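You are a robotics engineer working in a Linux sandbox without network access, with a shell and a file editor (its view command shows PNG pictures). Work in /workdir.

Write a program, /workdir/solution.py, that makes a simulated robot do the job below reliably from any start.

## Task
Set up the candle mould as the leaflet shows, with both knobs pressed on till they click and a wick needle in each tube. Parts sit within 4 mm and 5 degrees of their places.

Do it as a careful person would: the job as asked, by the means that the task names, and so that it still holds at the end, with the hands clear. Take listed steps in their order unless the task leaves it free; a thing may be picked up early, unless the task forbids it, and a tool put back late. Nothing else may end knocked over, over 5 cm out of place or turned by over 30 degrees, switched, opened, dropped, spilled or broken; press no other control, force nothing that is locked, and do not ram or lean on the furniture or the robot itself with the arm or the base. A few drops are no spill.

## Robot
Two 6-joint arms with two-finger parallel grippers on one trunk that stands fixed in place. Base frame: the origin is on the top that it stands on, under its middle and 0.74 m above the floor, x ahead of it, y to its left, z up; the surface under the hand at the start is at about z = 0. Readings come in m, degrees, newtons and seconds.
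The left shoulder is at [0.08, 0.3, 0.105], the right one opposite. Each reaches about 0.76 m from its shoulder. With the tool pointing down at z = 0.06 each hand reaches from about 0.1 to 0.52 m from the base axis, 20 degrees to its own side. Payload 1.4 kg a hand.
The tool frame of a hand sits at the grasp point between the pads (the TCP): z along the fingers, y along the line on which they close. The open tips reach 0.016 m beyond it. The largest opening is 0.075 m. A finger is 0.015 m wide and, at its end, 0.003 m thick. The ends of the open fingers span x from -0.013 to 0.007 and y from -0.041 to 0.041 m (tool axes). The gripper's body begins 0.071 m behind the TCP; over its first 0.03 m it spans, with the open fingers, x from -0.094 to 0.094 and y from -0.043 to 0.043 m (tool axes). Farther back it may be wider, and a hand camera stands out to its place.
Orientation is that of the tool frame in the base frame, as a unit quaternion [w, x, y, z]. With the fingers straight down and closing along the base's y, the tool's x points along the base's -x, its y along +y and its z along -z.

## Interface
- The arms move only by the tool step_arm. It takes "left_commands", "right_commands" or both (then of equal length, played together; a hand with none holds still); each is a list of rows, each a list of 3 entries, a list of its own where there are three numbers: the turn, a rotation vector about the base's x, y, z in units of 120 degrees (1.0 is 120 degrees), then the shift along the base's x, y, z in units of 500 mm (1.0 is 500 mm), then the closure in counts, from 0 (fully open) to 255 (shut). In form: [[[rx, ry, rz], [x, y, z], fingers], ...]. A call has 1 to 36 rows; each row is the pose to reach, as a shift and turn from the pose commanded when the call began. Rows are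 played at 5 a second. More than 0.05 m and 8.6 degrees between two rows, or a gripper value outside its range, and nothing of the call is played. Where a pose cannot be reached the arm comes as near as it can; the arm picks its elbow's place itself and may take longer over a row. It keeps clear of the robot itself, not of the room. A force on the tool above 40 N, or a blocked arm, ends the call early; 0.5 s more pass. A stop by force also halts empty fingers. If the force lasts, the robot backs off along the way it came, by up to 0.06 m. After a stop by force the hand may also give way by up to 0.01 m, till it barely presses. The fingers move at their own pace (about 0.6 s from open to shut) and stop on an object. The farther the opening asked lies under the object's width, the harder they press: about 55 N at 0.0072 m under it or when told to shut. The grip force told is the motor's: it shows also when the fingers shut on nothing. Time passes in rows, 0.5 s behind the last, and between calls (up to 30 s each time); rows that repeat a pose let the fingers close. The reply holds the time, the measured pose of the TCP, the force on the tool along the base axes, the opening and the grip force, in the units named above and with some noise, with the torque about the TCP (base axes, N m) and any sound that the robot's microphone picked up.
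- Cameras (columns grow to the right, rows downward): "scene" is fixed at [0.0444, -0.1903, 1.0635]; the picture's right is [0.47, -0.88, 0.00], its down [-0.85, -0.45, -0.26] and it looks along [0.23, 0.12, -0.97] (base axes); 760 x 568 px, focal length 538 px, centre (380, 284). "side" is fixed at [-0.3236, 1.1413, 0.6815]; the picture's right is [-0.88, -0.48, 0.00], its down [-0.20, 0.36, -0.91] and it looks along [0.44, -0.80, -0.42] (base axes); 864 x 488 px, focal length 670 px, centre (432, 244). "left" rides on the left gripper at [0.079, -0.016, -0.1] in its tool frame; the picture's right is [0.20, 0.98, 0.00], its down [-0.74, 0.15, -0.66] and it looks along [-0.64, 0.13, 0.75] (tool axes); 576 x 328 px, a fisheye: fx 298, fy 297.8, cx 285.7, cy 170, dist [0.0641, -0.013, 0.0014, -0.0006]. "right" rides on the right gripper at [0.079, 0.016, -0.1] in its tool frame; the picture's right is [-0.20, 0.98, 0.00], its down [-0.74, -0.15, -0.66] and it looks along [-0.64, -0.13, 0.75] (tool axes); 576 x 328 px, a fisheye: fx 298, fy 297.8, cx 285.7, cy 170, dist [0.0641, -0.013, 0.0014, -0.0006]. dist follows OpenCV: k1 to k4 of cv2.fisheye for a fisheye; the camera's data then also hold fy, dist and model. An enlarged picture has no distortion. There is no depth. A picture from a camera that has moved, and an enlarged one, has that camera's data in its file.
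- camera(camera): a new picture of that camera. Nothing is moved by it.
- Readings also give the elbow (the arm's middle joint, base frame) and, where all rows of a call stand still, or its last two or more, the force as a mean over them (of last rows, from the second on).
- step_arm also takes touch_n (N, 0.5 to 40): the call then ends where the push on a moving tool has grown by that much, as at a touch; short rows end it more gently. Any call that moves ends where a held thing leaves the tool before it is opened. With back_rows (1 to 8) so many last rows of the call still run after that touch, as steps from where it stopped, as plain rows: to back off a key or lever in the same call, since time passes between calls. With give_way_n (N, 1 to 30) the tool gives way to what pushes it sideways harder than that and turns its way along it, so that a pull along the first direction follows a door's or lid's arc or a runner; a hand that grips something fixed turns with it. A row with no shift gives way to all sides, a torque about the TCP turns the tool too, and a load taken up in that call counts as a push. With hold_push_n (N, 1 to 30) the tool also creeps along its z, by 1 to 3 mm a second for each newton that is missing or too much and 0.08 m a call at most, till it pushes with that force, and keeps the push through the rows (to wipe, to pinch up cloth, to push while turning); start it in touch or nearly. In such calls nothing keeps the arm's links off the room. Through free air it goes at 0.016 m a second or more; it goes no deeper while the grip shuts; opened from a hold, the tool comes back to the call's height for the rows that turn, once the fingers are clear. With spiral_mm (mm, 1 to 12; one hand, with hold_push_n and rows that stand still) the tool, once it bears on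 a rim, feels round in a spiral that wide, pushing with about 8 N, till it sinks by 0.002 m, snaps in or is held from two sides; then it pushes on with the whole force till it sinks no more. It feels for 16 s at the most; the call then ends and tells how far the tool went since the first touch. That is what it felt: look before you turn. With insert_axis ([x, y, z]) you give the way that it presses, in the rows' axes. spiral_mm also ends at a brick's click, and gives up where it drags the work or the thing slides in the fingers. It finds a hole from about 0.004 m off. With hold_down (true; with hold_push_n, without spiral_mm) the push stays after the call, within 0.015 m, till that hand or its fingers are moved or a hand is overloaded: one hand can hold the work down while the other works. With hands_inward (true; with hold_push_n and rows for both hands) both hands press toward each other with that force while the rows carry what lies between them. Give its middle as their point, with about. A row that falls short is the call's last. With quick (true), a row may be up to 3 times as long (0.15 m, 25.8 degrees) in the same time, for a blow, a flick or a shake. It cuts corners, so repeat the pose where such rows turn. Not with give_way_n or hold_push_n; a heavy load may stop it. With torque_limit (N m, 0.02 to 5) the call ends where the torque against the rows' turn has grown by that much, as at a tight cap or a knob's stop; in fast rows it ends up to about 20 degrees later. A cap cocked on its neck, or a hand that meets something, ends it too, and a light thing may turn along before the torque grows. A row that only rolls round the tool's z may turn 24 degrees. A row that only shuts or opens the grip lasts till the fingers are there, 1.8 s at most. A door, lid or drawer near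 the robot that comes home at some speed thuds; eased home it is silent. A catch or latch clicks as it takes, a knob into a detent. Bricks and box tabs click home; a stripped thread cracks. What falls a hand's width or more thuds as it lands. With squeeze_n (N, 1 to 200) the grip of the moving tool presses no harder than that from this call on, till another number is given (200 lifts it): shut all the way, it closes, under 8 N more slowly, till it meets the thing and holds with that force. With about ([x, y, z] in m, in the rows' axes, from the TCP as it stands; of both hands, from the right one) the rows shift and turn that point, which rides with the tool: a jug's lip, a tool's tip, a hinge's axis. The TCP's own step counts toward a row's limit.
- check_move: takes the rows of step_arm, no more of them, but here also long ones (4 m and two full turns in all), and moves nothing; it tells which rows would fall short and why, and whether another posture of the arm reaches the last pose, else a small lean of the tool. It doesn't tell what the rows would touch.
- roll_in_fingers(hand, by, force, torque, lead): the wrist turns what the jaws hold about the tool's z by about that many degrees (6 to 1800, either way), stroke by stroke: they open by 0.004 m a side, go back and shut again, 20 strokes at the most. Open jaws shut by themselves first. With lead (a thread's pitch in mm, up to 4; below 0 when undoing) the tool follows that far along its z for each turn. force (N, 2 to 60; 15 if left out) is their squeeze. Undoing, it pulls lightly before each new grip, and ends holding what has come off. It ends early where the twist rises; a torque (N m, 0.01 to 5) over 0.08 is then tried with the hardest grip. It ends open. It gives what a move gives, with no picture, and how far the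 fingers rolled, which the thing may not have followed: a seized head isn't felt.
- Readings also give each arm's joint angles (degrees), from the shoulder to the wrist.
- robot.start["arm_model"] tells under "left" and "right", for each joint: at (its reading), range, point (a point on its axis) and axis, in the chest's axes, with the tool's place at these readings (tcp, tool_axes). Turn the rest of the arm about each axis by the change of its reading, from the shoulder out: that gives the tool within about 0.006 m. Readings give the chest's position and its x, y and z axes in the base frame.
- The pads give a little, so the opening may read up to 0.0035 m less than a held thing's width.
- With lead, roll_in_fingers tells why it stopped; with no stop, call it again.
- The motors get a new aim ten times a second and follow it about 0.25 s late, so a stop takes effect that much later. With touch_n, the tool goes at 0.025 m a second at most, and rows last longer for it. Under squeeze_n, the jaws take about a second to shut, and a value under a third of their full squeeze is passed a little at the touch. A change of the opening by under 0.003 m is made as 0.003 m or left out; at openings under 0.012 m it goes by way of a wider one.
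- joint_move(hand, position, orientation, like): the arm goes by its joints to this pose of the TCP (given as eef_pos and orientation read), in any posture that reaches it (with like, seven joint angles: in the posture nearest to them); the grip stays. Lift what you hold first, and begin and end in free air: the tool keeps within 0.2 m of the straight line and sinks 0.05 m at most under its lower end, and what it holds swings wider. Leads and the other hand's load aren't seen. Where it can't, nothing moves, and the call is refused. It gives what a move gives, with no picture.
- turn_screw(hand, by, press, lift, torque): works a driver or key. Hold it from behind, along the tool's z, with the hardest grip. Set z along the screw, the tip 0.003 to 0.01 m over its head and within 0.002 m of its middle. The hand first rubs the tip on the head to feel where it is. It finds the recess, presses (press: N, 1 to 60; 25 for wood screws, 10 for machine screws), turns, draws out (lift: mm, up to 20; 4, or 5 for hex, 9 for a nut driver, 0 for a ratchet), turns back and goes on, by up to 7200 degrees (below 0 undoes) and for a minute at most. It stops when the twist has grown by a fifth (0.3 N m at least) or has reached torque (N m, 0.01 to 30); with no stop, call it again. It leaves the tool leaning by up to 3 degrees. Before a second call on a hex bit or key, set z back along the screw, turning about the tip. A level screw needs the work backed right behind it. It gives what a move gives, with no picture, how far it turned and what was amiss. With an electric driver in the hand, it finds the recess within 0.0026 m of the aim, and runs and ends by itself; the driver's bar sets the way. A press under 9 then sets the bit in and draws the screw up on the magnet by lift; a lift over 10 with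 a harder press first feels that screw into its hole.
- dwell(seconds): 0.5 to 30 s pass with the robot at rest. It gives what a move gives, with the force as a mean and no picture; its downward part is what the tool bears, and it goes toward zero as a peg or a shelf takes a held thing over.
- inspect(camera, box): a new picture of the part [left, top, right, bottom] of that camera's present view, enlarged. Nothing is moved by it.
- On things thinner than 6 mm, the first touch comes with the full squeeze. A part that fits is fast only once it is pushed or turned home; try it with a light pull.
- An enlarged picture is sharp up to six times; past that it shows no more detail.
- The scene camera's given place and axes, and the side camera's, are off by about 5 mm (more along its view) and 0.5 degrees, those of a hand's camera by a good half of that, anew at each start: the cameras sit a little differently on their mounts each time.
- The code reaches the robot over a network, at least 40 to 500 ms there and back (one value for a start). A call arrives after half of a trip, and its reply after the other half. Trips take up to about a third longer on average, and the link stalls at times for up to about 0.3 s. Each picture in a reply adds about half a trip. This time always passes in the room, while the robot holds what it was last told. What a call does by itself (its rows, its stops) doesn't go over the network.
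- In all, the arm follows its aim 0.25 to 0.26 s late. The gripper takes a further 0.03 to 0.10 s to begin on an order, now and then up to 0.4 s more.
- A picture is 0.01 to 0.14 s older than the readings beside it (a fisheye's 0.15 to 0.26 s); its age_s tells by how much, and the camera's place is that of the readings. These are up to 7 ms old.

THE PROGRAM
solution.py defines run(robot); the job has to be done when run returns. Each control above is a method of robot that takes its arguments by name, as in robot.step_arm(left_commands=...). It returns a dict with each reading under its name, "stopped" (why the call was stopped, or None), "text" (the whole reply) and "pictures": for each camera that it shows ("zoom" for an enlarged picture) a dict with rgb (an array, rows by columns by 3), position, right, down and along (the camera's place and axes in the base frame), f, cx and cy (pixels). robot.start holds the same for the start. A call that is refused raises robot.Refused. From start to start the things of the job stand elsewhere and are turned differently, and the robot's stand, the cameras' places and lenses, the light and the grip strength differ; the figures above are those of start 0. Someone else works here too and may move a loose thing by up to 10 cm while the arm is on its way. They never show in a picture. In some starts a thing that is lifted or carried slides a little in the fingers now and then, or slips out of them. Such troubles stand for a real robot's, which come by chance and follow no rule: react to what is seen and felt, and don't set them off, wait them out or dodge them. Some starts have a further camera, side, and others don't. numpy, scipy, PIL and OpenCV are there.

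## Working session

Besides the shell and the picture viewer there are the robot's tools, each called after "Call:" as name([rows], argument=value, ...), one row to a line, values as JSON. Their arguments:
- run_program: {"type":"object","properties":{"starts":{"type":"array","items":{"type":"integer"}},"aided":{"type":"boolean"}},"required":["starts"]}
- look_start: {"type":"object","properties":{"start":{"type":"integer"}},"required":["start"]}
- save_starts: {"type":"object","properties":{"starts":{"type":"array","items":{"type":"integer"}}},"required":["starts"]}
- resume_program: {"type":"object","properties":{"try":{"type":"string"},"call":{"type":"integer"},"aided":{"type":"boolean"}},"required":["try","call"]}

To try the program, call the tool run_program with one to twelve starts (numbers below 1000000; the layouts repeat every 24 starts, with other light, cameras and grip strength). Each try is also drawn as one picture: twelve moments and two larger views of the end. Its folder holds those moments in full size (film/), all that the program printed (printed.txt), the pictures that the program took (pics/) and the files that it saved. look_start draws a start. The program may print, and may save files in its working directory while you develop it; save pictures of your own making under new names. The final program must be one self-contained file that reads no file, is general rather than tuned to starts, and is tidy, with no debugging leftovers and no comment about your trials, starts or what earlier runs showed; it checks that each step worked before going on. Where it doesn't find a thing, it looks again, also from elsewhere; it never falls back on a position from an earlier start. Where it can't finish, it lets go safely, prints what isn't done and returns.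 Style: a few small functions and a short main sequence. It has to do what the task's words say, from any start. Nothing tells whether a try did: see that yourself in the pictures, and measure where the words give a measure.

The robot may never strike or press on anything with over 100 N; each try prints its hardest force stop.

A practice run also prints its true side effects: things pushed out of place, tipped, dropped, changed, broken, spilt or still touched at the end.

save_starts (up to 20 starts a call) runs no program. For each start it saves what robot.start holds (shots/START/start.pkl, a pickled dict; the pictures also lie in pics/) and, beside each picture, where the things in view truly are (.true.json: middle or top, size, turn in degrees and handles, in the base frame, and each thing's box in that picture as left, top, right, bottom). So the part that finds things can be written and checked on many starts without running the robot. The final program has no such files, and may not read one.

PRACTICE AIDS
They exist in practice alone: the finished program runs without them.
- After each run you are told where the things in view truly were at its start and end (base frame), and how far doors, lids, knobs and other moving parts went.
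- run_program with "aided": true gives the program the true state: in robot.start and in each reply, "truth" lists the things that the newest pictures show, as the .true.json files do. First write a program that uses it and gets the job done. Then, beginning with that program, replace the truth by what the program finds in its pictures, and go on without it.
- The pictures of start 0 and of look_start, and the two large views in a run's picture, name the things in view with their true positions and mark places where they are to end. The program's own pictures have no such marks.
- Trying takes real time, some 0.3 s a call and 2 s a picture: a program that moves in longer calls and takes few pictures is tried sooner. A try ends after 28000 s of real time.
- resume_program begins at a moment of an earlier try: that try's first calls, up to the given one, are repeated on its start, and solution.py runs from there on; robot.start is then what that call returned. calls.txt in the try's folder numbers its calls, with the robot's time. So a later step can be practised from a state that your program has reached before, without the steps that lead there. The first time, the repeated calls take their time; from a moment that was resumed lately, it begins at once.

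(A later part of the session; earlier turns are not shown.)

```bash
cd /workdir; cat src/c_kinematics.py src/d_search.py
```

```text
# ---------------------------------------------------------------- the arms' build

SIDES = {'left': -1, 'right': 1}
JOINT_RANGE = np.array([[-148, -88, 2, -88, 2, -118], [173, 118, 175, 88, 178, 118]])
JOINT_AXES, JOINT_ZERO = (2, 1, 1, 1, 2, 0), np.array([0, 0, 90, 0, 90, 0])
LINKS = np.array([[20, 0, 0], [0, 0, 264], [245, 0, 60], [74, 0, 0], [0, 0, 0], [166.3, 0, -44]])
CARRY, PARK = np.array([0, -5, 80, 72, 90, 0]), np.array([-88, -5, 85, 60, 90, 0])


def shoulder(side):
    return np.array([60, -300 * side, 105])


def joint_signs(side):
    return np.array([side, 1, 1, 1, -side, side])


def links(side, joints, foot=np.eye(4)):
    """The poses of the six links, each at its joint, and last the pose of the tool."""
    angles = (joints - JOINT_ZERO) * joint_signs(side)
    frame, frames = foot @ pose(shoulder(side)), []
    for k, axis in enumerate(JOINT_AXES):
        frames.append(frame @ turn(axis, angles[..., k]))
        frame = frames[-1] @ pose(LINKS[k])
    return frames + [frame @ turn(1, 90)]


def joints_for(side, tool):
    """The joint angles that give the tool's pose, and how far they keep from a stretched or folded arm."""
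    last = tool @ turn(1, -90)
    wrist = apply(last, -LINKS[5]) - shoulder(side)
    yaw = np.degrees(np.arctan2(wrist[..., 1], wrist[..., 0]))
    axes = turn(2, -yaw) @ last
    pitch = (np.arctan2(-axes[..., 2, 0], axes[..., 0, 0]) + 2) % (2 * np.pi) - 2
    sway, roll = np.arcsin(np.clip(axes[..., 1, 0], -1, 1)), np.arctan2(-axes[..., 1, 2], axes[..., 1, 1])
    out = length(wrist[..., :2]) - LINKS[0, 0] - LINKS[3, 0] * np.cos(pitch)
    up = wrist[..., 2] + LINKS[3, 0] * np.sin(pitch)
    upper, fore = length(LINKS[1:3])
    bend = np.arccos(np.clip((out ** 2 + up ** 2 - upper ** 2 - fore ** 2) / (2 * upper * fore), -1, 1))
    lean = np.arctan2(out, up) - np.arctan2(fore * np.sin(bend), upper + fore * np.cos(bend))
    elbow = bend - np.arctan2(LINKS[2, 0], LINKS[2, 2])
    joints = np.degrees(np.stack([np.radians(yaw), lean, elbow, pitch - lean - elbow, sway, roll], -1))
    joints = joints * joint_signs(side) + JOINT_ZERO
    return joints, np.minimum(length(wrist[..., :2]) / 4, np.degrees(bend)) - 20


def joint_margin(joints):
    return (np.minimum(joints - JOINT_RANGE[0], JOINT_RANGE[1] - joints) - [0, 0, 0, 0, 12, 0]).min(-1)


def camera_place(side):
    return np.array([79, 16 * side, -100])


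def hand_shape(side):
    """The gripper behind the fingers, with its camera, in the tool's axes."""
    return (box(-32, 0, -96, -64, 52, 50, UNKNOWN) + box(-80, 0, -122, -96, 15, 17, UNKNOWN)
            + lathe([(-166, 31), (-96, 31)], UNKNOWN, -44, 0))


def hand_balls(side, gap):
    camera = [(x, 16 * side * (x + 15) / 100, -126 + (x + 15) / 8, 7) for x in range(-5, 70, 12)]
    body = [(x, y, -84, 15) for x in (-68, -42, -16, 8) for y in (-37, -12, 12, 37)]
    wrist = [(-44, 0, z, 32) for z in (-110, -135)] + [(-80, 0, -108, 19), (88, 16 * side, -113, 21)]
    return np.vstack([Thing('fingers', np.eye(4), finger_shape(gap, UNKNOWN)).balls(), camera, body, wrist])


LINK_BALLS = [(1, np.array([(0, 0, z, 46) for z in (130, 195, 264)])),
              (2, np.array([(x, 0, 60, 42) for x in (20, 75, 130, 185, 245)])),
              (3, np.array([(20, 0, 10, 42), (74, 0, 25, 38), (74, 0, -15, 34), (30, 0, 45, 30)]))]


def stand_things():
    """The robot's fixed parts: the camera pole and the feet of the arms."""
    pole = lathe([(0, 52), (100, 52)], UNKNOWN) + loft([(100, 0, 0, 28, 28), (640, -108, 0, 30, 30)], UNKNOWN)
    feet = [row for y in (-300, 300) for row in box(60, y, 0, 6, 38, 102, UNKNOWN)
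            + lathe([(6, 52), (135, 52)], UNKNOWN, 62, y)]
    return [Thing('pole', np.eye(4), pole), Thing('feet', np.eye(4), feet)]


# the room round the arms' feet into which the robot does not let a hand go
KEEP_OUT = Thing('feet', np.eye(4), [row for y in (-300, 300) for row in box(60, y, 0, 40, 53, 117, UNKNOWN)
                                     + lathe([(0, 62), (145, 62)], UNKNOWN, 62, y)])


def arm_things(side, frames, gap):
    """An arm as things that hide what is behind them and are in the way."""
    upright = turn(1, 90)
    return [Thing('arm', frames[1], box(0, 0, -35, 300, 42, 50, UNKNOWN)),
            Thing('arm', frames[2], box(125, 0, 0, 95, 155, 44, UNKNOWN)),
            Thing('arm', frames[3] @ upright, box(-12, 0, -35, 110, 55, 42, UNKNOWN)),
            Thing('arm', frames[6], hand_shape(side) + finger_shape(gap, UNKNOWN)
                  + box(45, 12 * side, -135, -95, 62, 20, UNKNOWN))]


def clearance(things, frames, balls, beyond=30, table=0):
    """For each frame, the least distance of its balls from the things and from a table of that height."""
    points = apply(frames, balls[:, :3])
    least = (points[..., 2] - balls[:, 3]).min(-1) - table
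    for thing in things:
        least = np.minimum(least, (thing.distance(points, beyond + balls[:, 3].max()) - balls[:, 3]).min(-1))
    return least


def arm_clearance(frames, things, balls, beyond=30, table=0):
    """For each posture, the least distance of the arm and the tool's balls from the things and the upper arm."""
    own = apply(inverse(frames[1]) @ frames[6], balls[:, :3])
    least = (length(own - np.clip(own[..., 2:], 0, LINKS[1, 2]) * Z) - balls[:, 3] - 40).min(-1)
    for link, spots in LINK_BALLS:
        least = np.minimum(least, clearance(things, frames[link], spots, beyond, table))
    return np.minimum(least, clearance(things + [KEEP_OUT], frames[6], balls, beyond, table))


def steps_between(side, start, end, most=30):
    """Postures from one to the other, such that the tool goes at most so many mm and 7 degrees a step."""
    tool = links(side, np.linspace(start, end, 13))[6]
    spin = Rotation.from_matrix(tool[1:, :3, :3] @ tool[:-1, :3, :3].transpose(0, 2, 1)).magnitude()
    pace = max(length(np.diff(tool[:, :3, 3], axis=0)).max() / most, np.degrees(spin.max()) / 7)
    return np.linspace(start, end, int(12 * pace) + 2)[1:]


def route(arm, start, goal, things, balls, room=25):
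    """Postures that lead from start to goal and keep clear of the things, or None."""
    random, side = np.random.default_rng(0), arm.side
    ends = arm_clearance(arm.links(np.array([start, goal])), things, balls)
    known = {}

    def free(one, other):
        key = (*one, *other)
        if key not in known:
            path = steps_between(side, one, other, 20)
            tool = links(side, np.vstack([path, start, goal]))[6][:, :3, 3]
            needed = np.minimum(room, (ends - 2 + 0.15 * length(tool[:-2, None] - tool[-2:])).min(1))
            known[key] = (arm_clearance(arm.links(path), things, balls) >= needed).all()
        return known[key]

    def raised(joints):
        share = random.uniform(0, 1, (40, 1)) * [0, 1, 1, 1, 0, 0]
        tries = joints + share * (CARRY - joints) + random.normal(size=(40, 6)) * [8, 12, 14, 12, 6, 6]
        return [joints] + list(tries[(joint_margin(tries) > 3) & (tries[:, 2] > 40)])

    options = [[start, one, other, goal] for one in raised(start) for other in raised(goal)]
    for corners in sorted(options, key=lambda way: length(np.diff(way, axis=0) * [1, 1, 1, 0.6, 0.5, 0.3]).sum()):
        legs = [(one, other) for one, other in zip(corners, corners[1:]) if (one != other).any()]
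        if all(free(*leg) for leg in legs[:1] + legs[:0:-1]):
            return np.vstack([start] + [steps_between(side, *leg) for leg in legs])
    return None


# ---------------------------------------------------------------- finding things in a picture

LYING, UPRIGHT, UPENDED = turn(1, 90), np.eye(4), turn(1, 180)
# for each kind of thing: the colour that it is sought by, and the ways in which it can rest
LOOKS = {'fixtures': (WOOD, [UPRIGHT]), 'leaflet': (WHITE, [UPRIGHT]), 'plate': (PALE, [UPRIGHT]),
         'knob': (BLACK, [UPRIGHT, LYING, UPENDED]),
         'thick tube': (STEEL, [LYING, UPRIGHT, UPENDED]), 'slim tube': (STEEL, [LYING, UPRIGHT, UPENDED]),
         'red needle': (RED, turn(1, [80, 115, 140])), 'blue needle': (BLUE, turn(1, [82, 115, 140]))}
PASSES_FOR = [(STEEL, WHITE, 1), (STEEL, BLACK, 0.5), (PALE, WOOD, 0.8), (PALE, CORK, 1), (WOOD, CORK, 1),
              (BORE, BLACK, 1), (BORE, HOLE, 1), (BORE, GREEN, 0.7), (HOLE, BLACK, 0.8)]
YAWS = {'leaflet': range(-42, 43, 6), 'plate': range(0, 180, 6)}
SKY = np.array([300, 0, 1e5])


def on_table(name, stance):
    """The thing in that stance on the bare table, with its middle over the origin."""
    thing = Thing(name, stance)
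    return thing.at(shift(*-thing.middle[:2], -thing.outline(SKY, 3)[0][:, 2].min()) @ stance)


def rested(thing, pivot, eye, supports):
    """The thing, tilted about the pivot and moved along the line of sight till it lies lowest on the supports."""
    offsets = np.arange(-160, 161, 2)
    grid = np.stack(np.meshgrid(offsets, offsets, [0], indexing='ij'), -1).reshape(-1, 3) + pivot * [1, 1, 0]
    sky = pivot * [1, 1, 0] + 2e4 * Z
    rays = unit(grid - sky)
    heights = (sky[2] + cast(supports, sky, rays)[0] * rays[:, 2]).reshape(len(offsets), -1)
    heights = cv2.erode(heights.astype(np.float32), np.ones((3, 3)))
    skin = thing.outline(sky, 5)[0] - pivot
    level = along(thing.frame[:3, 1] if thing.name == 'plate' else thing.axis, pivot)[:3, 1]
    tilts = np.arange(-30, 31, 1.5)
    turns = [pitch * level + roll * np.cross(level, Z) for pitch in tilts
             for roll in (tilts if thing.name == 'plate' else [0])]
    spins = pose((0, 0, 0), Rotation.from_rotvec(turns, degrees=True).as_matrix())
    points, sight, lift = apply(spins, skin), (pivot - eye) / (pivot - eye)[2], np.zeros(len(spins))
    for _ in range(2):
        cells = np.clip((points[..., :2] + lift[:, None, None] * sight[:2] + 161) // 2, 0, 160).astype(int)
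        lift = (heights[cells[..., 0], cells[..., 1]] - points[..., 2] - pivot[2]).max(1)
    best = np.argmin(lift + apply(spins, thing.middle - pivot)[:, 2])
    return thing.at(pose(pivot + lift[best] * sight) @ spins[best] @ pose(-pivot) @ thing.frame)


def local_table(tones, bare, blur):
    """The table's own tone at each pixel, with its sheen and part of its shadows."""
    overall = np.median(tones[bare if bare.sum() > 200 else bare | True], 0)
    table, bare = overall + 0 * tones, bare & (tones[..., 0] < overall[0] + 0.4)
    for _ in range(3):
        weight = (bare * np.exp(-0.5 * (((tones - table) / (2 * TONES[TABLE, 3:])) ** 2).sum(-1)))[..., None]
        sums = cv2.GaussianBlur(np.concatenate([(tones - overall) * weight, weight], -1), (0, 0), blur)
        table = overall + sums[..., :3] / (sums[..., 3:] + 0.03)
    return (table - (table - overall) * [0.5, 0, 0]).astype(np.float32)


class Search:
    """Looks for things in a view, in which the known things are already accounted for."""

    def __init__(self, view, known, misses=()):
        self.view, self.known, self.misses = view, list(known), misses
        self.pixels = np.stack(np.meshgrid(*(np.arange(0.5, size - 1, 2) for size in view.size)), -1)
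        self.coarse = self.pixels[::2, ::2] + 1
        rays = view.rays(self.coarse.reshape(-1, 2))
        near, colour, _, _ = cast(self.known, view.eye, rays)
        bare = ((colour == TABLE) & self.on_bench(view.eye + rays * near[:, None])).reshape(self.coarse.shape[:2])
        tones = sample(cv2.GaussianBlur(view.tone, (0, 0), 0.9), self.pixels) @ TONE_MIX
        table = local_table(tones[::2, ::2], bare, 8 * view.f / np.median(near))
        tones -= cv2.resize(table, tones.shape[1::-1])
        self.likeness = np.stack([(1 + (((tones - tone[:3]) / tone[3:]) ** 2).sum(-1) / 8) ** -5.5 / tone[3:].prod()
                                  for tone in TONES[:UNKNOWN]], -1)
        self.likeness /= self.likeness.max(-1, keepdims=True)
        for colour, other, share in PASSES_FOR:
            self.likeness[..., colour] = np.maximum(self.likeness[..., colour], share * self.likeness[..., other])
        self.unexplained = self.likeness.copy()
        self.account(self.known)

    def on_bench(self, points):
        """Which points lie in front of the robot and, once the base is known, round about it."""
        middle = next((thing.middle for thing in self.known if thing.name == 'base'), None)
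        return (points[:, 0] > -20) & (length(points) < 850 if middle is None else length(points - middle) < 590)

    def account(self, things):
        """Takes away the colours that these things explain or hide. Nothing on the robot is red."""
        _, colour, _, which = cast(things, self.view.eye, self.view.rays(self.coarse.reshape(-1, 2)))
        colour[np.isin(which, [k for k, thing in enumerate(things) if thing.name == 'leaflet'])] = -1
        for kind in set(colour) - {TABLE}:
            mask = cv2.dilate((colour == kind).astype(np.float32).reshape(self.coarse.shape[:2]), np.ones((3, 3)))
            mask = cv2.resize(mask, self.likeness.shape[1::-1])
            on = mask > 0
            share = 1 if kind < 0 else np.arange(UNKNOWN) != RED if kind == UNKNOWN else self.likeness[on, kind, None]
            self.unexplained[on] *= 1 - mask[on, None] * share

    def ignore_print(self):
        """Lets small patches within a white area pass for white."""
        self.unexplained[..., WHITE] = cv2.morphologyEx(self.unexplained[..., WHITE], cv2.MORPH_CLOSE, np.ones((35, 35)))

    def add(self, thing):
        self.known.append(thing)
        self.account([thing])

    def pattern(self, thing):
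        """Points on the thing and just beside it, with their colours and their weights for or against it."""
        corners = self.view.project(thing.outline(self.view.eye, 20)[0])
        low, high = corners.min(0), corners.max(0)
        step = np.sqrt((high - low).prod()) / 18
        pixels = np.stack(np.meshgrid(*(np.arange(a - 2 * step, b + 2 * step, step) for a, b in zip(low, high))), -1)
        rays = self.view.rays(pixels.reshape(-1, 2))
        near, colour, _ = thing.hit(self.view.eye, rays)
        spread = cv2.erode(near.reshape(pixels.shape[:2]), np.ones((5, 5))).ravel()
        on, beside = (near < 1e5) & (colour != UNKNOWN), (near > 1e5) & (spread < 1e5)
        points = self.view.eye + rays * np.where(on, near, spread)[:, None]
        weights = on / max(on.sum(), 1) - 0.7 * beside / max(beside.sum(), 1)
        return points[on | beside], np.where(on, colour, LOOKS[thing.name][0])[on | beside], weights[on | beside]

    def match(self, points, colours, likeness):
        """How well the picture at the points (..., points, 3) passes for these colours; so-so out of view."""
        pixels = self.view.project(points)
        column, row = np.moveaxis(np.clip(pixels // 2, 0, self.view.size // 2 - 1).astype(int), -1, 0)
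        return np.where(self.view.shows(pixels, 0), likeness[row, column, colours], 0.6)

    def seeds(self, model):
        """The middle of the model's coloured spot, and places on the table where the picture shows such a spot.

        Of a tall thing, whose top may be out of view, only the lower part counts.
        """
        view, colour = self.view, LOOKS[model.name][0]
        spot = Thing(model.name, model.frame, model.shape[(model.colour == colour) & (model.low[:, 0] < 110)])
        girth = np.median(spot.most - spot.least)
        width = girth * view.f / view.eye[2] / 2
        soft, wide = (cv2.blur(self.unexplained[..., colour], (int(size) | 1,) * 2)
                      for size in (width / 2, 4 * width))
        _, blobs, boxes, _ = cv2.connectedComponentsWithStats((soft > 0.2).astype(np.uint8))
        small = length(boxes[:, 2:4]) < width * max(2.5 * length(spot.most - spot.least) / girth, 10)
        rays = view.rays(self.pixels[(soft - wide > 0.22) & small[blobs]])
        places = view.eye + rays * ((spot.middle[2] - view.eye[2]) / np.minimum(rays[:, 2], -1e-3))[:, None]
        return spot.middle, np.random.default_rng(0).permutation(places[self.on_bench(places)])[:900, :2]

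    def guesses(self, name, stance, count):
        """The likeliest poses of such a thing in that stance on the table, each with its coloured spot."""
        random, model = np.random.default_rng(0), on_table(name, stance)
        spot, seeds = self.seeds(model)
        if not len(seeds):
            return []
        model, options = model.at(shift(*-spot[:2]) @ model.frame), []

        def scores(frames, like):
            points, colours, weights = self.pattern(model.at(like @ model.frame))
            return self.match(apply(frames @ inverse(like), points), colours, self.unexplained) @ weights

        for yaw in [0] if model.round.all() and abs(stance[2, 2]) == 1 else YAWS.get(name, range(0, 360, 12)):
            marks = scores(shift(*seeds.T) @ turn(2, yaw), shift(*np.median(seeds, 0)) @ turn(2, yaw))
            options += [(marks[k], *seeds[k], yaw) for k in np.argsort(-marks)[:200]]
        options, found = np.array(sorted(options, reverse=True))[:, 1:], []
        size = max(length((model.most - model.least)[:2]), 60)
        while len(options) and len(found) < count:
            place = options[0]
            options = options[(length(options[:, :2] - place[:2]) > min(size / 3, 30))
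                              | (abs((options[:, 2] - place[2] + 180) % 360 - 180) > 40)]
            for spread in (1, 0.6, 0.3):
                tries = place + random.normal(size=(200, 3)) * [size / 20, size / 20, 5] * spread
                marks = scores(shift(*tries.T[:2]) @ turn(2, tries[:, 2]), shift(*place[:2]) @ turn(2, place[2]))
                place = tries[np.argsort(-marks)[:6]].mean(0)
            if marks.max() < 0.15:
                break
            found.append((model.at(shift(*place[:2]) @ turn(2, place[2]) @ model.frame), np.r_[place[:2], spot[2]]))
        return found

    def others(self, thing):
        return [other for other in self.known if other is not thing]

    def in_sight(self, thing, others):
        """The points of the thing's pattern that nothing hides, their colours, and their share of the whole."""
        points, colours, weights = self.pattern(thing)
        shown = (weights > 0) & self.view.shows(self.view.project(points)) & unhidden(others, self.view.eye, points)
        return points[shown], colours[shown], weights[shown].sum()

    def check(self, thing, room, trials=600):
        """The thing fitted within the freedom room, and how surely it is there; less so where one was missed."""
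        others = self.others(thing)
        fit = Fit(self.view, [thing], others, room, thing.middle, 1.4 * thing.spacing, trials)
        thing = thing.at(fit.motion @ thing.frame)
        points, colours, share = self.in_sight(thing, others)
        if len(points) < 5:
            return thing, 0
        colouring = self.match(points, colours, self.likeness).mean()
        missed = sum(miss.name == thing.name and length(miss.middle - thing.middle) < 15 for miss in self.misses)
        return thing, fit.quality * min(1, 0.2 + 1.3 * colouring) * min(1, 0.4 + 1.5 * share) - 0.1 * missed

    def lacks(self, thing):
        """Whether one of the known things should be in plain sight and is not."""
        return self.in_sight(thing, self.others(thing))[2] > 0.5 and self.check(thing, freedom(2, 2))[1] < 0.25

    def find(self, name):
        """The best fit of one more such thing on the table, and how sure it is."""
        results, supports = [(None, 0)], [thing for thing in self.known if thing.name in SHAPES]
        for rank, stance in enumerate(LOOKS[name][1]):
            for thing, spot in self.guesses(name, stance, 3 if rank else 10):
                if name in ('fixtures', 'leaflet'):
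                    thing = self.check(thing, freedom([12, 12, 0], [0, 0, 3]), 3000)[0]
                    results.append(self.check(thing, freedom([3, 3, 5 if name == 'fixtures' else 0], [0, 0, 0.7])))
                    continue
                lean = 6 if rank and 'needle' in name else 0
                for room in (freedom([3, 3, lean], [lean, lean, 6]), freedom([1.5, 1.5, 0.3], [1, 1, 2])):
                    spot = apply(inverse(thing.frame), spot)
                    if abs(stance[2, 2]) < 0.2 or name == 'plate':
                        thing = rested(thing, apply(thing.frame, spot), self.view.eye, supports)
                    thing, sure = self.check(thing, room)
                    spot = apply(thing.frame, spot)
                solids = [other for other in self.known if other.name != 'arm']
                sunk = -clearance(solids, thing.frame, thing.balls(), table=-1e3)
                results.append((thing, sure - 0.05 * rank - np.clip(0.05 * (sunk - 5), 0, 0.5)))
        return max(results, key=lambda result: result[1])
```

```bash
cd /workdir; cat src/e_arm.py src/f_world.py
```

```text
# ---------------------------------------------------------------- moving an arm

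# how far an arm may differ from its readings: for each joint its zero, its sag under the hand, its backlash and
# its play from move to move (degrees); then the poses of the arm's foot and of the hand's camera (mm, radians)
ARM_ERRORS = np.array([[0.3, 0.5, 0.5, 2.5, 1.2, 3], [0, 0.1, 0.1, 0.3, 0.3, 0.3], [0.12, 0.05, 0.05, 0.12, 0.12, 0.12],
                       [0.08, 0.05, 0.05, 0.07, 0.07, 0.07], [14, 10, 3, 0.006, 0.022, 0.012],
                       [3, 3, 3, 0.0045, 0.0045, 0.0045]])
WIDEST, MOST_LEAD = 75, 3.5


class Trouble(Exception):
    """A step did not work."""


class Arm:
    """One arm. Postures are joint readings; poses are where the links truly are, as far as that is known."""

    def __init__(self, robot, name, belief):
        self.robot, self.name, self.side, self.belief = robot, name, SIDES[name], belief
        self.block = belief.block(ARM_ERRORS.size)
        self.joints, self.drag, self.opening, self.sounds, self.failures = np.zeros(6), 0, WIDEST, '', []
        self.read(robot.start)
        self.reset_aim()

    def read(self, reply):
        place, (w, *xyz) = reply[self.name + '_eef_pos'], reply[self.name + '_orientation']
        joints = joints_for(self.side, pose(1000 * np.array(place), Rotation.from_quat([*xyz, w]).as_matrix()))[0]
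        self.belief.forget(np.arange(18, 24) + self.block.start, np.exp(-abs(joints - self.joints) / 3))
        self.joints, self.gap = joints, 1000 * reply[self.name + '_finger_gap']
        self.force = np.array(reply[self.name + '_force'])
        self.sounds += str(reply.get('heard') or '')

    def errors(self, states=None):
        values = (self.belief.mean if states is None else states)[..., self.block]
        return np.moveaxis(values.reshape(*values.shape[:-1], 6, 6) * ARM_ERRORS, -2, 0)

    def bend(self, joints, errors):
        """By how much the joints truly stand beyond these readings."""
        frames = links(self.side, joints)
        weight = apply(frames[6], [-30, 0, -105])
        lever = np.stack([np.cross(frame[..., :3, axis], frame[..., :3, 3] - weight)[..., 2]
                          for frame, axis in zip(frames, JOINT_AXES)], -1) * joint_signs(self.side)
        load = np.tanh(lever / 5) + self.drag * np.eye(6)[0]
        return errors[0] + errors[1] * lever / 100 + errors[2] * load + errors[3]

    def foot(self, errors):
        return twisted(np.eye(4), errors[4], shoulder(self.side))

    def links(self, joints, states=None):
        errors = self.errors(states)
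        return links(self.side, joints + self.bend(joints, errors), self.foot(errors))

    def solve(self, tool):
        """The postures that truly give these poses, and how many degrees they keep from any limit."""
        errors = self.errors()
        true, margin = joints_for(self.side, inverse(self.foot(errors)) @ tool)
        joints = true - self.bend(true - errors[0], errors)
        return joints, np.minimum(margin, joint_margin(joints))

    def tool(self, states=None):
        return self.links(self.joints, states)[6]

    def things(self):
        return arm_things(self.side, self.links(self.joints), self.gap)

    def picture(self, box=(75, 0, 500, 270)):
        """A view from the hand's camera, and the function that gives that camera's true pose."""
        self.read(self.robot.dwell(seconds=0.5))
        view = View(self.robot.inspect(camera=self.name, box=list(box))['pictures']['zoom'])
        mount = inverse(links(self.side, self.joints)[6]) @ view.frame
        return view, lambda states: self.tool(states) @ twisted(mount, self.errors(states)[5], mount[:3, 3])

    def reset_aim(self):
        """Takes the motors to aim at where the arm is, as they do after a move that the robot has cut short."""
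        self.aim, self.lead = self.joints, np.zeros(6)

    def command(self, aims):
        """Sends these postures as the motors' aims."""
        aims = np.clip(aims, *JOINT_RANGE)
        aims = np.vstack([steps_between(self.side, *pair, 35) for pair in zip([self.aim, *aims], aims)])
        fingers = int(round(255 * (1 - self.opening / WIDEST)))
        for rows in batches(aims, 24):
            twists = twist_between(links(self.side, self.aim)[6], links(self.side, rows)[6])
            commands = [[(twist[3:] / np.radians(120)).tolist(), (twist[:3] / 500).tolist(), fingers] for twist in twists]
            try:
                reply = self.robot.step_arm(**{self.name + '_commands': commands})
            except self.robot.Refused as refusal:
                raise Trouble(f'a move of the {self.name} arm was refused: {refusal}') from None
            self.read(reply)
            self.aim = rows[-1]
            if reply['stopped'] or 'out of reach' in reply['text']:
                self.reset_aim()
                raise Trouble(f'the {self.name} arm {reply["stopped"] or "fell short"}')

    def follow(self, path, gain=0.7):
        """Goes through these postures, and learns how far the aims have to lead the soft joints."""
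        for change in np.diff(np.r_[self.joints[0], path[:, 0]]):
            self.drag = np.clip(self.drag + np.sign(change) * (change / 0.15) ** 2, -1, 1)
        self.command(path + self.lead)
        self.lead = np.clip(self.lead + gain * (path[-1] - self.joints), -MOST_LEAD, MOST_LEAD)

    def can_reach(self, tool):
        return self.solve(tool)[1] > -3

    def reach(self, tool, gain=0.7):
        self.follow(steps_between(self.side, self.aim - self.lead, self.solve(tool)[0], 15), gain)

    def glide(self, goal, step=12, gain=0.7, strain=35):
        """Moves the tool in a straight line, so many mm a call, and tells whether it got there.

        It eases off where it is held back till its aim is strain mm ahead of it, or till it pushes hard.
        """
        start, lead, wound = self.tool(), self.lead, 0
        twist = twist_between(start, goal)
        count, way = int(max(length(twist[:3]) / step, np.degrees(length(twist[3:])) / 4)) + 1, unit(twist[:3])
        for share in np.arange(1, count + 12) / count:
            tool = twisted(start, min(share, 1) * twist, start[:3, 3])
            if not self.can_reach(tool):
                return False
            self.reach(tool, gain)
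            behind = (tool - self.tool())[:3, 3] @ way
            if share >= 1 and behind < 3:
                return True
            if behind + wound > strain or (behind > 2 and -self.force @ way > 22) or (share >= 1 and not gain):
                break
            lead, wound = (self.lead, 0) if behind < 2 else (lead, wound + gain * behind)
        self.lead = lead
        self.reach(pose(-behind * way) @ tool, 0)
        return False

    def rise(self, height, *how):
        return self.glide(shift(z=height) @ self.tool(), *how)

    def miss(self, goal, points=np.zeros((1, 3))):
        """How far these points, which ride with the tool, are from their goal; height counts less."""
        return length((apply(self.tool(), points) - apply(goal, points)) * [1, 1, 0.4]).max()

    def settle(self, goal, within, tries, points=np.zeros((1, 3))):
        """Corrects the tool's pose in free air till the points are so near to their places."""
        lead = self.lead
        for _ in range(tries if self.can_reach(goal) else 0):
            if self.miss(goal, points) > within:
                self.reach(goal, 0.5)
        if self.miss(goal, points) > within + 3:
            self.lead = lead
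            self.reach(self.tool(), 0)
            raise Trouble(f'the {self.name} hand does not get to its place')

    def set_fingers(self, opening):
        self.opening = np.clip(opening, 0, WIDEST)
        self.command(np.array([self.aim] * 2))


# ---------------------------------------------------------------- keeping track of the parts

# the leaflet's steps in their order: the kind of part and its place on the base (y, z)
STEPS = [('plate', 0, POST_TOP)] + [(name, sign * y, z) for name, y, z in (
    ('knob', PEG_Y, PLATE_TOP), ('thick tube', THICK_Y, TUBE_FOOT), ('slim tube', SLIM_Y, TUBE_FOOT),
    ('red needle', THICK_Y, TUBE_FOOT + 33), ('blue needle', SLIM_Y, TUBE_FOOT + 33)) for sign in (1, -1)]
# the heights over its place at which each kind of part is lined up, just before it enters a hole
GATES = {'plate': [30], 'knob': [18], 'thick tube': [82, 58], 'slim tube': [82, 58],
         'red needle': [90, 14], 'blue needle': [90, 14]}
KIT = ['plate'] + 2 * ['thick tube'] + 2 * ['knob'] + 2 * ['slim tube'] + 2 * ['red needle'] + 2 * ['blue needle']
NESTS = {'slim tube': SLIM_NESTS, 'blue needle': NEEDLE_NESTS}
LEANS = [UPRIGHT, *(shift(z=37) @ turn(2, np.arange(0, 360, 40)) @ turn(1, 15) @ shift(z=-37))]
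TABLE_SPOTS = np.mgrid[90:620:30, -750:751:30, 15:16].reshape(3, -1).T
END_FOR_END = {name: [shift(z=z) @ UPENDED] for name, z in (('knob', 30), ('thick tube', 135), ('slim tube', 135))}


class Part:
    """A loose thing. Its pose is uncertain, or unknown; while it is held, it is kept in the tool's axes."""

    def __init__(self, name, belief):
        self.name, self.model, self.belief = name, Thing(name, np.eye(4)), belief
        self.block, self.slot, self.hand, self.known = belief.block(6), None, None, False

    def expect(self, frame, place, degrees, hand=None):
        """Starts anew from this pose, which may be off by so many mm and degrees."""
        self.belief.forget(self.block)
        self.known, self.hand, self.rest, self.room = True, hand, frame, freedom(place, degrees)
        self.pivot = apply(frame, GRIPS[self.name].spots[0])

    def expect_resting(self, frame):
        self.expect(frame, [3, 3, 1.5], [2, 2, 3])

    def expect_in_hand(self, frame, hand):
        self.expect(frame, [1.2, 0.6, 1.2], [1, 1.5, 1], hand)

    def lose(self):
        self.known, self.hand, self.slot = False, None, None

    def own_frame(self, states=None):
        mix = (self.belief.mean if states is None else states)[..., self.block]
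        return twisted(self.rest, mix @ self.room, self.pivot)

    def frame(self, states=None):
        return self.hand.tool(states) @ self.own_frame(states) if self.hand else self.own_frame(states)

    def thing(self):
        return self.model.at(self.frame())

    def offset(self, other):
        """By how many mm and degrees the part is off the other's pose, turns that make no difference aside."""
        own = self.thing()
        axes = [2, 1] if self.name == 'plate' else [2]
        agreement = (own.frame[:3, axes] * other.frame[:3, axes]).sum(0)
        return length(own.middle - other.middle), np.degrees(np.arccos(min(agreement[0], *abs(agreement), 1)))

    def sits_in(self, slot):
        """Whether the part is all the way down in the slot, whose holes leave it a little play."""
        return abs(self.thing().middle - slot.middle)[2] < 4.5 and max(self.offset(slot)) < 7


class World:
    """The arms, the fixed things and the parts. Poses are reckoned from where the fixtures were first seen."""

    def __init__(self, robot):
        self.robot, self.belief = robot, Belief()
        self.arms = [Arm(robot, name, self.belief) for name in SIDES]
        self.parts = [Part(name, self.belief) for name in KIT]
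        self.scene_block = self.belief.block(6)
        self.origin, self.fixtures, self.slots, self.leaflet, self.stand = None, [], [], [], stand_things()
        self.misses, self.tried, self.neglect = [], [], np.ones(len(TABLE_SPOTS))

    def load(self, arm):
        return next((part for part in self.parts if part.hand is arm), None)

    def loose(self, name=None):
        """The known parts, or those of one kind, that are neither held nor home."""
        return [part for part in self.parts if part.known and not part.slot and not part.hand and name in (None, part.name)]

    def open_slots(self):
        return [slot for slot in self.slots if all(part.slot is not slot for part in self.parts)]

    def give_up(self, part):
        """Drops what is known of a part, and distrusts that place from now on."""
        self.misses.append(part.thing())
        part.lose()

    def things(self, *without):
        """All known things but the given parts and arms."""
        return (self.leaflet + self.fixtures + self.stand
                + [part.thing() for part in self.parts if part.known and part not in without]
                + [thing for arm in self.arms if arm not in without for thing in arm.things()])

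    def scene_picture(self):
        """A view from the scene camera at twice its size, and the function that gives that camera's true pose."""
        rows, columns = (size // 2 for size in self.robot.start['pictures']['scene']['rgb'].shape[:2])
        tiles = [[self.robot.inspect(camera='scene', box=[x, y, x + columns, y + rows])['pictures']['zoom']
                  for x in (0, columns)] for y in (0, rows)]
        view = View(dict(tiles[0][0], rgb=np.vstack([np.hstack([tile['rgb'] for tile in row]) for row in tiles])))
        given = view.frame
        return view, lambda states: twisted(given, states[..., self.scene_block] @ freedom(7, 0.4), given[:3, 3])

    def see_fixtures(self, view, cameras, trials=2000):
        """Learns where the camera is from the fixtures and from the parts that are already in their places."""
        placed = [part for part in self.parts if part.slot]
        shapes = [SHAPES['fixtures']]
        for part in placed:
            _, y, z = (inverse(self.origin) @ part.slot.frame)[:3, 3]
            shapes.append(part.model.shape + ([z, 0, y, 0, 0] * 2 + [0, 0]))
        return self.belief.observe(view, cameras, lambda states: self.origin, np.vstack(shapes),
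                                   lambda: [thing for thing in self.things(*placed) if thing not in self.fixtures],
                                   0.45, trials=trials)

    def see_fingers(self, arm, view, cameras):
        hand = hand_shape(arm.side) + finger_shape(arm.gap, UNKNOWN, FINGER[:3])
        return self.belief.observe(view, cameras, arm.tool, finger_shape(arm.gap, STEEL, FINGER[2:]),
                                   lambda: [Thing('hand', arm.tool(), hand)], 0.4, freedom(0.8, 0.3))

    def see_part(self, part, view, cameras):
        return self.belief.observe(view, cameras, part.frame, part.model.shape, lambda: self.things(part), 0.45)

    def see_better(self, part, view, cameras, quality, frames, room, pivot):
        """Seeks the part round these poses, and takes it to be there if that fits clearly better than quality."""
        frames = list(frames) + [part.frame() @ flip for flip in END_FOR_END.get(part.name, [])]
        others, spacing = self.things(part), part.model.spacing
        enough = max(100, 0.9 * spacing * Edges(view, [part.thing()], others, spacing).weight.sum())
        fits = [Fit(view, [part.model.at(frame)], others, room, pivot, spacing) for frame in frames]
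        frames = np.array([fit.motion for fit in fits]) @ frames
        above_table = clearance([], frames, part.model.balls()) > -5
        marks = above_table * [fit.quality * min(fit.seen / enough, 1) for fit in fits]
        if marks.max() < max(quality + (0.25 if part.slot else 0.1), 0.58):
            return quality
        frame = frames[marks.argmax()]
        if part.hand:
            part.expect_in_hand(inverse(part.hand.tool()) @ frame, part.hand)
        else:
            part.expect(frame, 1.5, 1.5)
        return self.see_part(part, view, cameras)

    def confirm(self, arm, part):
        """Finds the pose of a resting part with the hand's camera, and tells whether it is there or hidden."""
        view, cameras = arm.picture()
        self.see_fixtures(view, cameras)
        start = part.thing()
        shown, whole = (len(Edges(view, [start], others, 3).points) for others in (self.things(part), []))
        if shown <= 0.3 * whole:
            return True
        quality = self.see_part(part, view, cameras)
        for room in (freedom([10, 10, 1], [1, 1, 8]), freedom([6, 6, 9], 6)):
            quality = self.see_better(part, view, cameras, quality, [start.frame], room, start.middle)
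        return quality > 0

    def check_load(self, part):
        """Finds how the part lies in the fingers: as it was gripped, unless it is seen to have slid or swung."""
        arm = part.hand
        view, cameras = arm.picture()
        self.see_fixtures(view, cameras)
        slid = length(apply(part.own_frame(), GRIPS[part.name].spots[0]) - part.pivot) > 4
        part.expect_in_hand(part.own_frame() if slid else part.rest, arm)
        quality, tool = self.see_part(part, view, cameras), arm.tool()
        frames = tool @ turn(1, [0] if quality > 0.65 else np.arange(-90, 91, 15)) @ part.rest
        self.see_better(part, view, cameras, quality, frames, freedom([8, 0.5, 8], [1, 6, 1], tool[:3, :3]), tool[:3, 3])

    def find_fixtures(self, view):
        found, sure = Search(view, self.things()).find('fixtures')
        if sure > 0.45:
            self.origin = shift(*found.frame[:2, 3]) @ pose((0, 0, 0), found.frame[:3, :3])
            self.fixtures = [Thing(name, self.origin) for name in FIXTURES]
            self.slots = [Thing(name, self.origin @ shift(0, y, z)) for name, y, z in STEPS]

    def review(self, view):
        """Gives up the parts that are gone from their places, and tells whether the leaflet has to be sought.

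        A tube in the rack is mostly hidden; it is vouched for by its needle.
        """
        things = {part: part.thing() for part in self.parts if part.known}
        search = Search(view, self.things(*things) + list(things.values()))
        for part, thing in things.items():
            if not (part.slot and 'tube' in part.name) and search.lacks(thing):
                part.lose()
        return all(map(search.lacks, self.leaflet))

    def find_leaflet(self, view):
        search = Search(view, self.things()[len(self.leaflet):])
        search.ignore_print()
        found, sure = search.find('leaflet')
        self.leaflet = [found] if sure > 0.35 else self.leaflet

    def seek_missing(self, view, cameras):
        search = Search(view, self.things(), self.misses)
        for part in self.parts:
            if not part.known:
                self.seek(part, search, cameras)

    def glance(self, arm):
        """Looks for the missing parts with the hand's camera."""
        picture = arm.picture()
        self.see_fixtures(*picture)
        self.seek_missing(*picture)

    def survey(self):
        """Looks over the table with the scene camera."""
        view, cameras = self.scene_picture()
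        if not self.fixtures:
            self.find_fixtures(view)
        if self.fixtures:
            self.see_fixtures(view, cameras)
            if self.review(view):
                self.find_leaflet(view)
            self.seek_missing(view, cameras)

    def seek(self, part, search, cameras):
        """Looks for a part in its holder, in the places that are being filled, and on the table."""
        frames = [self.origin @ shift(*spot, NEST_FLOOR) @ lean for spot in NESTS.get(part.name, []) for lean in LEANS]
        frames += [shift(z=height) @ slot.frame for slot in self.open_slots()[:2] for height in (0, 12, 24)
                   if slot.name == part.name and slot in self.tried]
        things = [thing for thing in map(part.model.at, frames)
                  if all(length(thing.middle - other.middle) > 15 for other in search.known if other.name == part.name)]
        options = [search.check(thing, freedom([1.5, 1.5, 0], [2, 2, 0])) for thing in things]
        found, sure = max(options, key=lambda option: option[1], default=(None, 0))
        if sure < 0.4:
            found, sure = search.find(part.name)
            sure -= 0.1
        if sure > 0.4:
            part.expect_resting(found.frame)
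            self.see_part(part, search.view, cameras)
            search.add(part.thing())
```

```bash
cd /workdir; cat src/g_plan.py src/h_travel.py
```

```text
# ---------------------------------------------------------------- choosing how to hold a part

class Grips:
    """The ways to hold a kind of part: poses of the tool in its axes, each with a cost.

    The fingers close across one of the spots, lean by up to tilt degrees from the part's axis (best by under lean),
    and reach by one of the depths beyond the spot. A long part had better not be seen end on, nor a needle be
    held by its shaft.
    """

    def __init__(self, name, width, spots, tilt, lean, depths):
        self.width, self.spots = width, np.array(spots, float)
        self.least_gap = 2 if 'needle' in name else width - 5
        ways = [(spot, angle, depth) for spot in self.spots for angle in range(-tilt, tilt + 1, 10) for depth in depths]
        across = turn(2, 90 if name == 'plate' else 0)
        tools = np.array([pose(spot) @ across @ turn(1, angle) @ turn(0, 180) @ shift(2, 0, depth - 16)
                          for spot, angle, depth in ways])
        costs = np.array([(length(spot - self.spots[0]) / 70) ** 2 + min(angle ** 2 / lean ** 2, 4) + 3 / depth
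                          for spot, angle, depth in ways])
        if 'tube' in name or 'needle' in name:
            costs += 5 * np.maximum(unit(apply(tools, camera_place(0)) - self.spots[0])[:, 2], 0) ** 10
        if 'needle' in name:
            costs += 5 * (tools[:, 2, 3] < 80)
        clear = clearance([Thing(name, np.eye(4))], tools, hand_balls(0, width + 8), table=-1e3) > 2.3
        self.tools, self.costs = tools[clear], costs[clear]


TUBE_SPOTS = [(0, 0, z) for z in (102, 109, 80, 55)]
NEEDLE_SPOTS = [(0, 0, z) for z in (101, 62, 50)]
PLATE_SPOTS = [(0, y, 7) for y in (0, -22, 22, -45, 45, -68, 68, -90, 90)]
GRIPS = {'plate': Grips('plate', 48, PLATE_SPOTS, 60, 45, (1.5, 4, 8)),
         'knob': Grips('knob', 25.8, [(0, 0, 21)], 180, 35, (5, 8, 12)),
         'thick tube': Grips('thick tube', 31, TUBE_SPOTS, 130, 80, (4, 8, 12)),
         'slim tube': Grips('slim tube', 24, TUBE_SPOTS, 130, 80, (4, 8, 12)),
         'red needle': Grips('red needle', 14.8, NEEDLE_SPOTS, 130, 80, (2.5, 5, 8)),
         'blue needle': Grips('blue needle', 14.8, NEEDLE_SPOTS, 130, 80, (2.5, 5, 8))}
LIFT, DEAR, TOO_DEAR = 55, 7, 25


def shortfall(value, wanted, scale):
    return (np.maximum(wanted - value, 0) / scale) ** 2


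def way_out(thing, things):
    """The shift that lifts the thing free: straight up or else aslant; none where something lies on it."""
    steps = np.arange(0, 125, 5)
    for way in [Z, *apply(turn(2, np.arange(0, 360, 30)), X + 0.8 * Z)]:
        room = clearance(things, pose(np.outer(steps, way)) @ thing.frame, thing.balls(), table=-1e3)
        far = max(LIFT, steps[np.argmax(room > 8)])
        if room[0] < -8 or room[steps <= far].min() > min(room[0], 0) - 4:
            return far * way
    return np.zeros(3)


class Holds:
    """For each arm and grip, the cheapest pose in which the hand holds the thing and can lift it free.

    wanted marks the pairs of arm and grip that are worth working out; with held, that grip is the only one.
    """

    def __init__(self, arms, thing, things, wanted=True, held=None):
        self.arms, self.thing, self.things, grips = arms, thing, things, GRIPS[thing.name]
        self.grips, self.grip_costs = (grips.tools, grips.costs) if held is None else (held[None], np.zeros(1))
        self.way_out = way_out(thing, things)
        self.rise = self.way_out[2]
        frame = thing.frame if thing.name == 'plate' else along(thing.axis, thing.frame[:3, 3])
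        spin = 180 if thing.name == 'plate' else 15 if held is None else 3
        tools = frame @ turn(2, np.arange(0, 360, spin)) @ self.grips[:, None]
        costs = np.full((len(arms), *tools.shape[:2]), np.inf)
        level = (abs(tools[..., 2, 1]) < 0.55) & (tools[..., 2, 2] < 0.1) & (self.rise > 0)
        for arm, cost, fit in zip(arms, costs, np.broadcast_to(np.asarray(wanted)[..., None] & level, costs.shape)):
            cost[fit] = [value for batch in batches(tools[fit], 300) for value in self.rate(arm, batch)]
        self.costs, self.tools = costs.min(-1), tools[np.arange(len(tools)), costs.argmin(-1)]
        self.usable, self.cheapest = self.costs < TOO_DEAR, (self.costs + self.grip_costs).min(initial=np.inf)

    def rate(self, arm, tools):
        """What speaks against each pose: too little room, joints near their limits, a slant, a blocked view,
        and nearness to a pose that has failed."""
        joints, margin = arm.solve(shift(z=np.linspace(0, self.rise, 4))[:, None] @ tools)
        margin, costs = margin.min(0), np.full(len(tools), np.inf)
        reached = margin > 2
        tools, balls = tools[reached], hand_balls(arm.side, GRIPS[self.thing.name].width + 8)
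        room = arm_clearance(arm.links(joints[:, reached]), self.things, balls, 12, -4).min(0)
        sight = np.linspace(tools[:, :3, 3], apply(tools, camera_place(arm.side)) + 40 * Z, 12)[2:]
        view = clearance(self.things, pose(sight), np.zeros((1, 4)), 10, -1e3).min(0)
        costs[reached] = (shortfall(room, 10, 3) + shortfall(margin[reached], 12, 4) + (tools[:, 2, 1] / 0.3) ** 2
                          + np.minimum(shortfall(view, 9, 5), 5))
        for failure in arm.failures:
            costs[reached] += 6 * np.exp(-((twist_between(failure, tools) / [25, 25, 25, 0.4, 0.4, 0.4]) ** 2).sum(-1))
        return costs


class Move:
    """The cheapest way to take a thing in one of the first holds and to set it down in one of the second."""

    def __init__(self, take, put):
        costs = take.grip_costs + take.costs + put.costs
        best = np.unravel_index(costs.argmin(), costs.shape)
        self.cost, self.arm, self.grip = costs[best], take.arms[best[0]], take.grips[best[1]]
        self.start, self.tool, self.way_out, self.target = take.thing, take.tools[best], take.way_out, put.thing


def free_spots(name, things, count=60):
    """The thing at places on the table that have room all round them."""
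    random = np.random.default_rng(len(things))
    stances = [on_table(name, stance) for stance in LOOKS[name][1][:2 if name == 'knob' else 1]]
    places = random.uniform([150, -380, 0], [450, 380, 360], (30 * count, 3))
    spots = [stances[k % len(stances)] for k in range(len(places))]
    frames = shift(*places.T[:2]) @ turn(2, places[:, 2]) @ np.array([spot.frame for spot in spots])
    room = clearance(things, frames, stances[0].balls(), 60, -1e3)
    return [stances[0].at(frames[k]) for k in np.argsort(-np.minimum(room, 45), kind='stable')[:count] if room[k] > 15]


def detour(take, put, things):
    """The first of two moves that bring a thing to its goal by way of the table, with the cost of both."""
    options = []
    for spot in free_spots(take.thing.name, things):
        between = Holds(take.arms, spot, things, take.usable | put.usable)
        options.append(Move(take, between))
        options[-1].cost += Move(between, put).cost
        if options[-1].cost < take.cheapest + put.cheapest + 4:
            break
    return min((move for move in options if move.cost < 2 * TOO_DEAR), key=lambda move: move.cost, default=None)


# ---------------------------------------------------------------- getting about

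def steps_up(arm, joints, things, balls):
    """Postures that raise the tool straight up from these joints, as long as it needs and gains room by that."""
    path, margin = arm.solve(shift(z=np.arange(0, 61, 12)) @ arm.links(joints)[6])
    room = arm_clearance(arm.links(path), things, balls, 40)
    useful = (margin[1:] > 3) & (room[1:] > room[:-1] - 1) & (room[:-1] < 35)
    return np.vstack([joints, path[1:1 + np.cumprod(useful).sum()]])


def travel(world, arm, posture):
    """Takes the arm, with its load, through free air to that posture."""
    load, balls = world.load(arm), hand_balls(arm.side, max(arm.gap, arm.opening))
    if load:
        own = load.model.balls()
        balls = np.vstack([balls, np.c_[apply(load.own_frame(), own[:, :3]), own[:, 3]]])
    things = world.things(arm, load)
    out, back = (steps_up(arm, joints, things, balls) for joints in (arm.joints, posture))
    paths = (route(arm, out[-1], back[-1], things, balls, room) for room in (25, 12, 4))
    path = next((path for path in paths if path is not None), None)
    if path is None:
        raise Trouble(f'there is no free way for the {arm.name} arm')
    arm.follow(np.vstack([out, path, back[::-1]]))


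def travel_to(world, arm, tool):
    posture, margin = arm.solve(tool)
    if margin < 0:
        raise Trouble('a pose is out of reach')
    travel(world, arm, posture)


def park(world, arms, posture=PARK):
    for arm in arms:
        if abs(arm.joints - posture).max() > 3:
            travel(world, arm, posture)
            arm.reset_aim()


def in_gaze(arm, tools, targets, degrees, distance):
    """For each target and pose of the tool, whether the target is so near to the hand's camera and its line of sight."""
    sights = targets[:, None] - apply(tools, camera_place(arm.side))
    ahead = (unit(sights) * (tools[:, :3, :3] @ unit(np.array([-0.45, -0.1 * arm.side, 0.9])))).sum(-1)
    return (ahead > np.cos(np.radians(degrees))) & (length(sights) < distance)


def viewpoints(world, arm, targets, count):
    """Unlike postures, well clear of everything, in which the hand's camera sees one of the targets."""
    postures = np.random.default_rng(0).uniform([-75, -35, 35, -50, 30, -100], [75, 75, 150, 80, 150, 100], (30000, 6))
    tools = arm.links(postures)[6]
    sensible = (tools[:, 2, 3] > 170) & (tools[:, 2, 2] < -0.3) & (length(tools[:, :3, 3] - shoulder(arm.side)) < 520)
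    postures = postures[sensible][in_gaze(arm, tools[sensible], targets, 26, 340).any(0)][:400]
    postures = postures[arm_clearance(arm.links(postures), world.things(arm), hand_balls(arm.side, WIDEST), 50) > 45]
    chosen = [CARRY]
    while len(postures) and len(chosen) <= count:
        apart = length(postures[:, None] - chosen).min(1)
        chosen.append(postures[apart.argmax() if chosen[1:] else apart.argmin()])
    return chosen[1:]


def calibrate(world, arm):
    """Learns how the arm differs from its readings, by looking at the fixtures and at its own fingers."""
    looks = 0
    for posture in viewpoints(world, arm, np.array([thing.middle for thing in world.fixtures[:3]]), 10):
        travel(world, arm, posture)
        picture = arm.picture()
        world.see_fingers(arm, *picture)
        looks += world.see_fixtures(*picture, 2000 if looks else 8000) > 0
        if looks == 4:
            return park(world, [arm])
    raise Trouble(f'the {arm.name} hand could not be located')


def look_round(world):
    """Surveys the table with the arms out of the way, and with the arms elsewhere while something is missing."""
    for posture in (PARK, CARRY):
        park(world, world.arms, posture)
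        world.survey()
        if all(part.known for part in world.parts):
            break
    park(world, world.arms)


def spots_shown(world, arm, posture):
    """Which spots of the table the hand's camera shows in that posture."""
    frames = arm.links(posture)
    things, eye = world.things(arm) + arm_things(arm.side, frames, arm.gap), apply(frames[6], camera_place(arm.side))
    return in_gaze(arm, frames[6][None], TABLE_SPOTS, 33, 420)[:, 0] & unhidden(things, eye, TABLE_SPOTS)


def search_by_hand(world, name):
    """Looks with the hands' cameras till such a part is found, first at the spots that have been seen least."""
    park(world, world.arms)
    scene_eye = View(world.robot.start['pictures']['scene']).eye
    worth = np.where(unhidden(world.things(), scene_eye, TABLE_SPOTS), 0.15, 1)
    worth *= np.minimum(300 / length(TABLE_SPOTS - world.origin[:3, 3]), 1) ** 4
    options = [(arm, posture, spots_shown(world, arm, posture)) for arm in world.arms
               for posture in viewpoints(world, arm, TABLE_SPOTS[::19], 80)]
    for _ in range(12):
        arm, posture, shown = max(options, key=lambda option: option[2] @ (worth * world.neglect))
        world.neglect[shown] *= 0.2
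        park(world, [other for other in world.arms if other is not arm])
        travel(world, arm, posture)
        world.glance(arm)
        if world.loose(name):
            return
    raise Trouble(f'no {name} is found')


def prepare(world):
    """Swings the arms aside, finds the things and locates both hands among them."""
    for arm in world.arms:
        arm.follow(np.vstack([steps_between(arm.side, arm.joints, CARRY), steps_between(arm.side, CARRY, PARK)]))
    look_round(world)
    if not world.fixtures:
        raise Trouble('the base of the rack is not found')
    for arm in world.arms:
        calibrate(world, arm)
```

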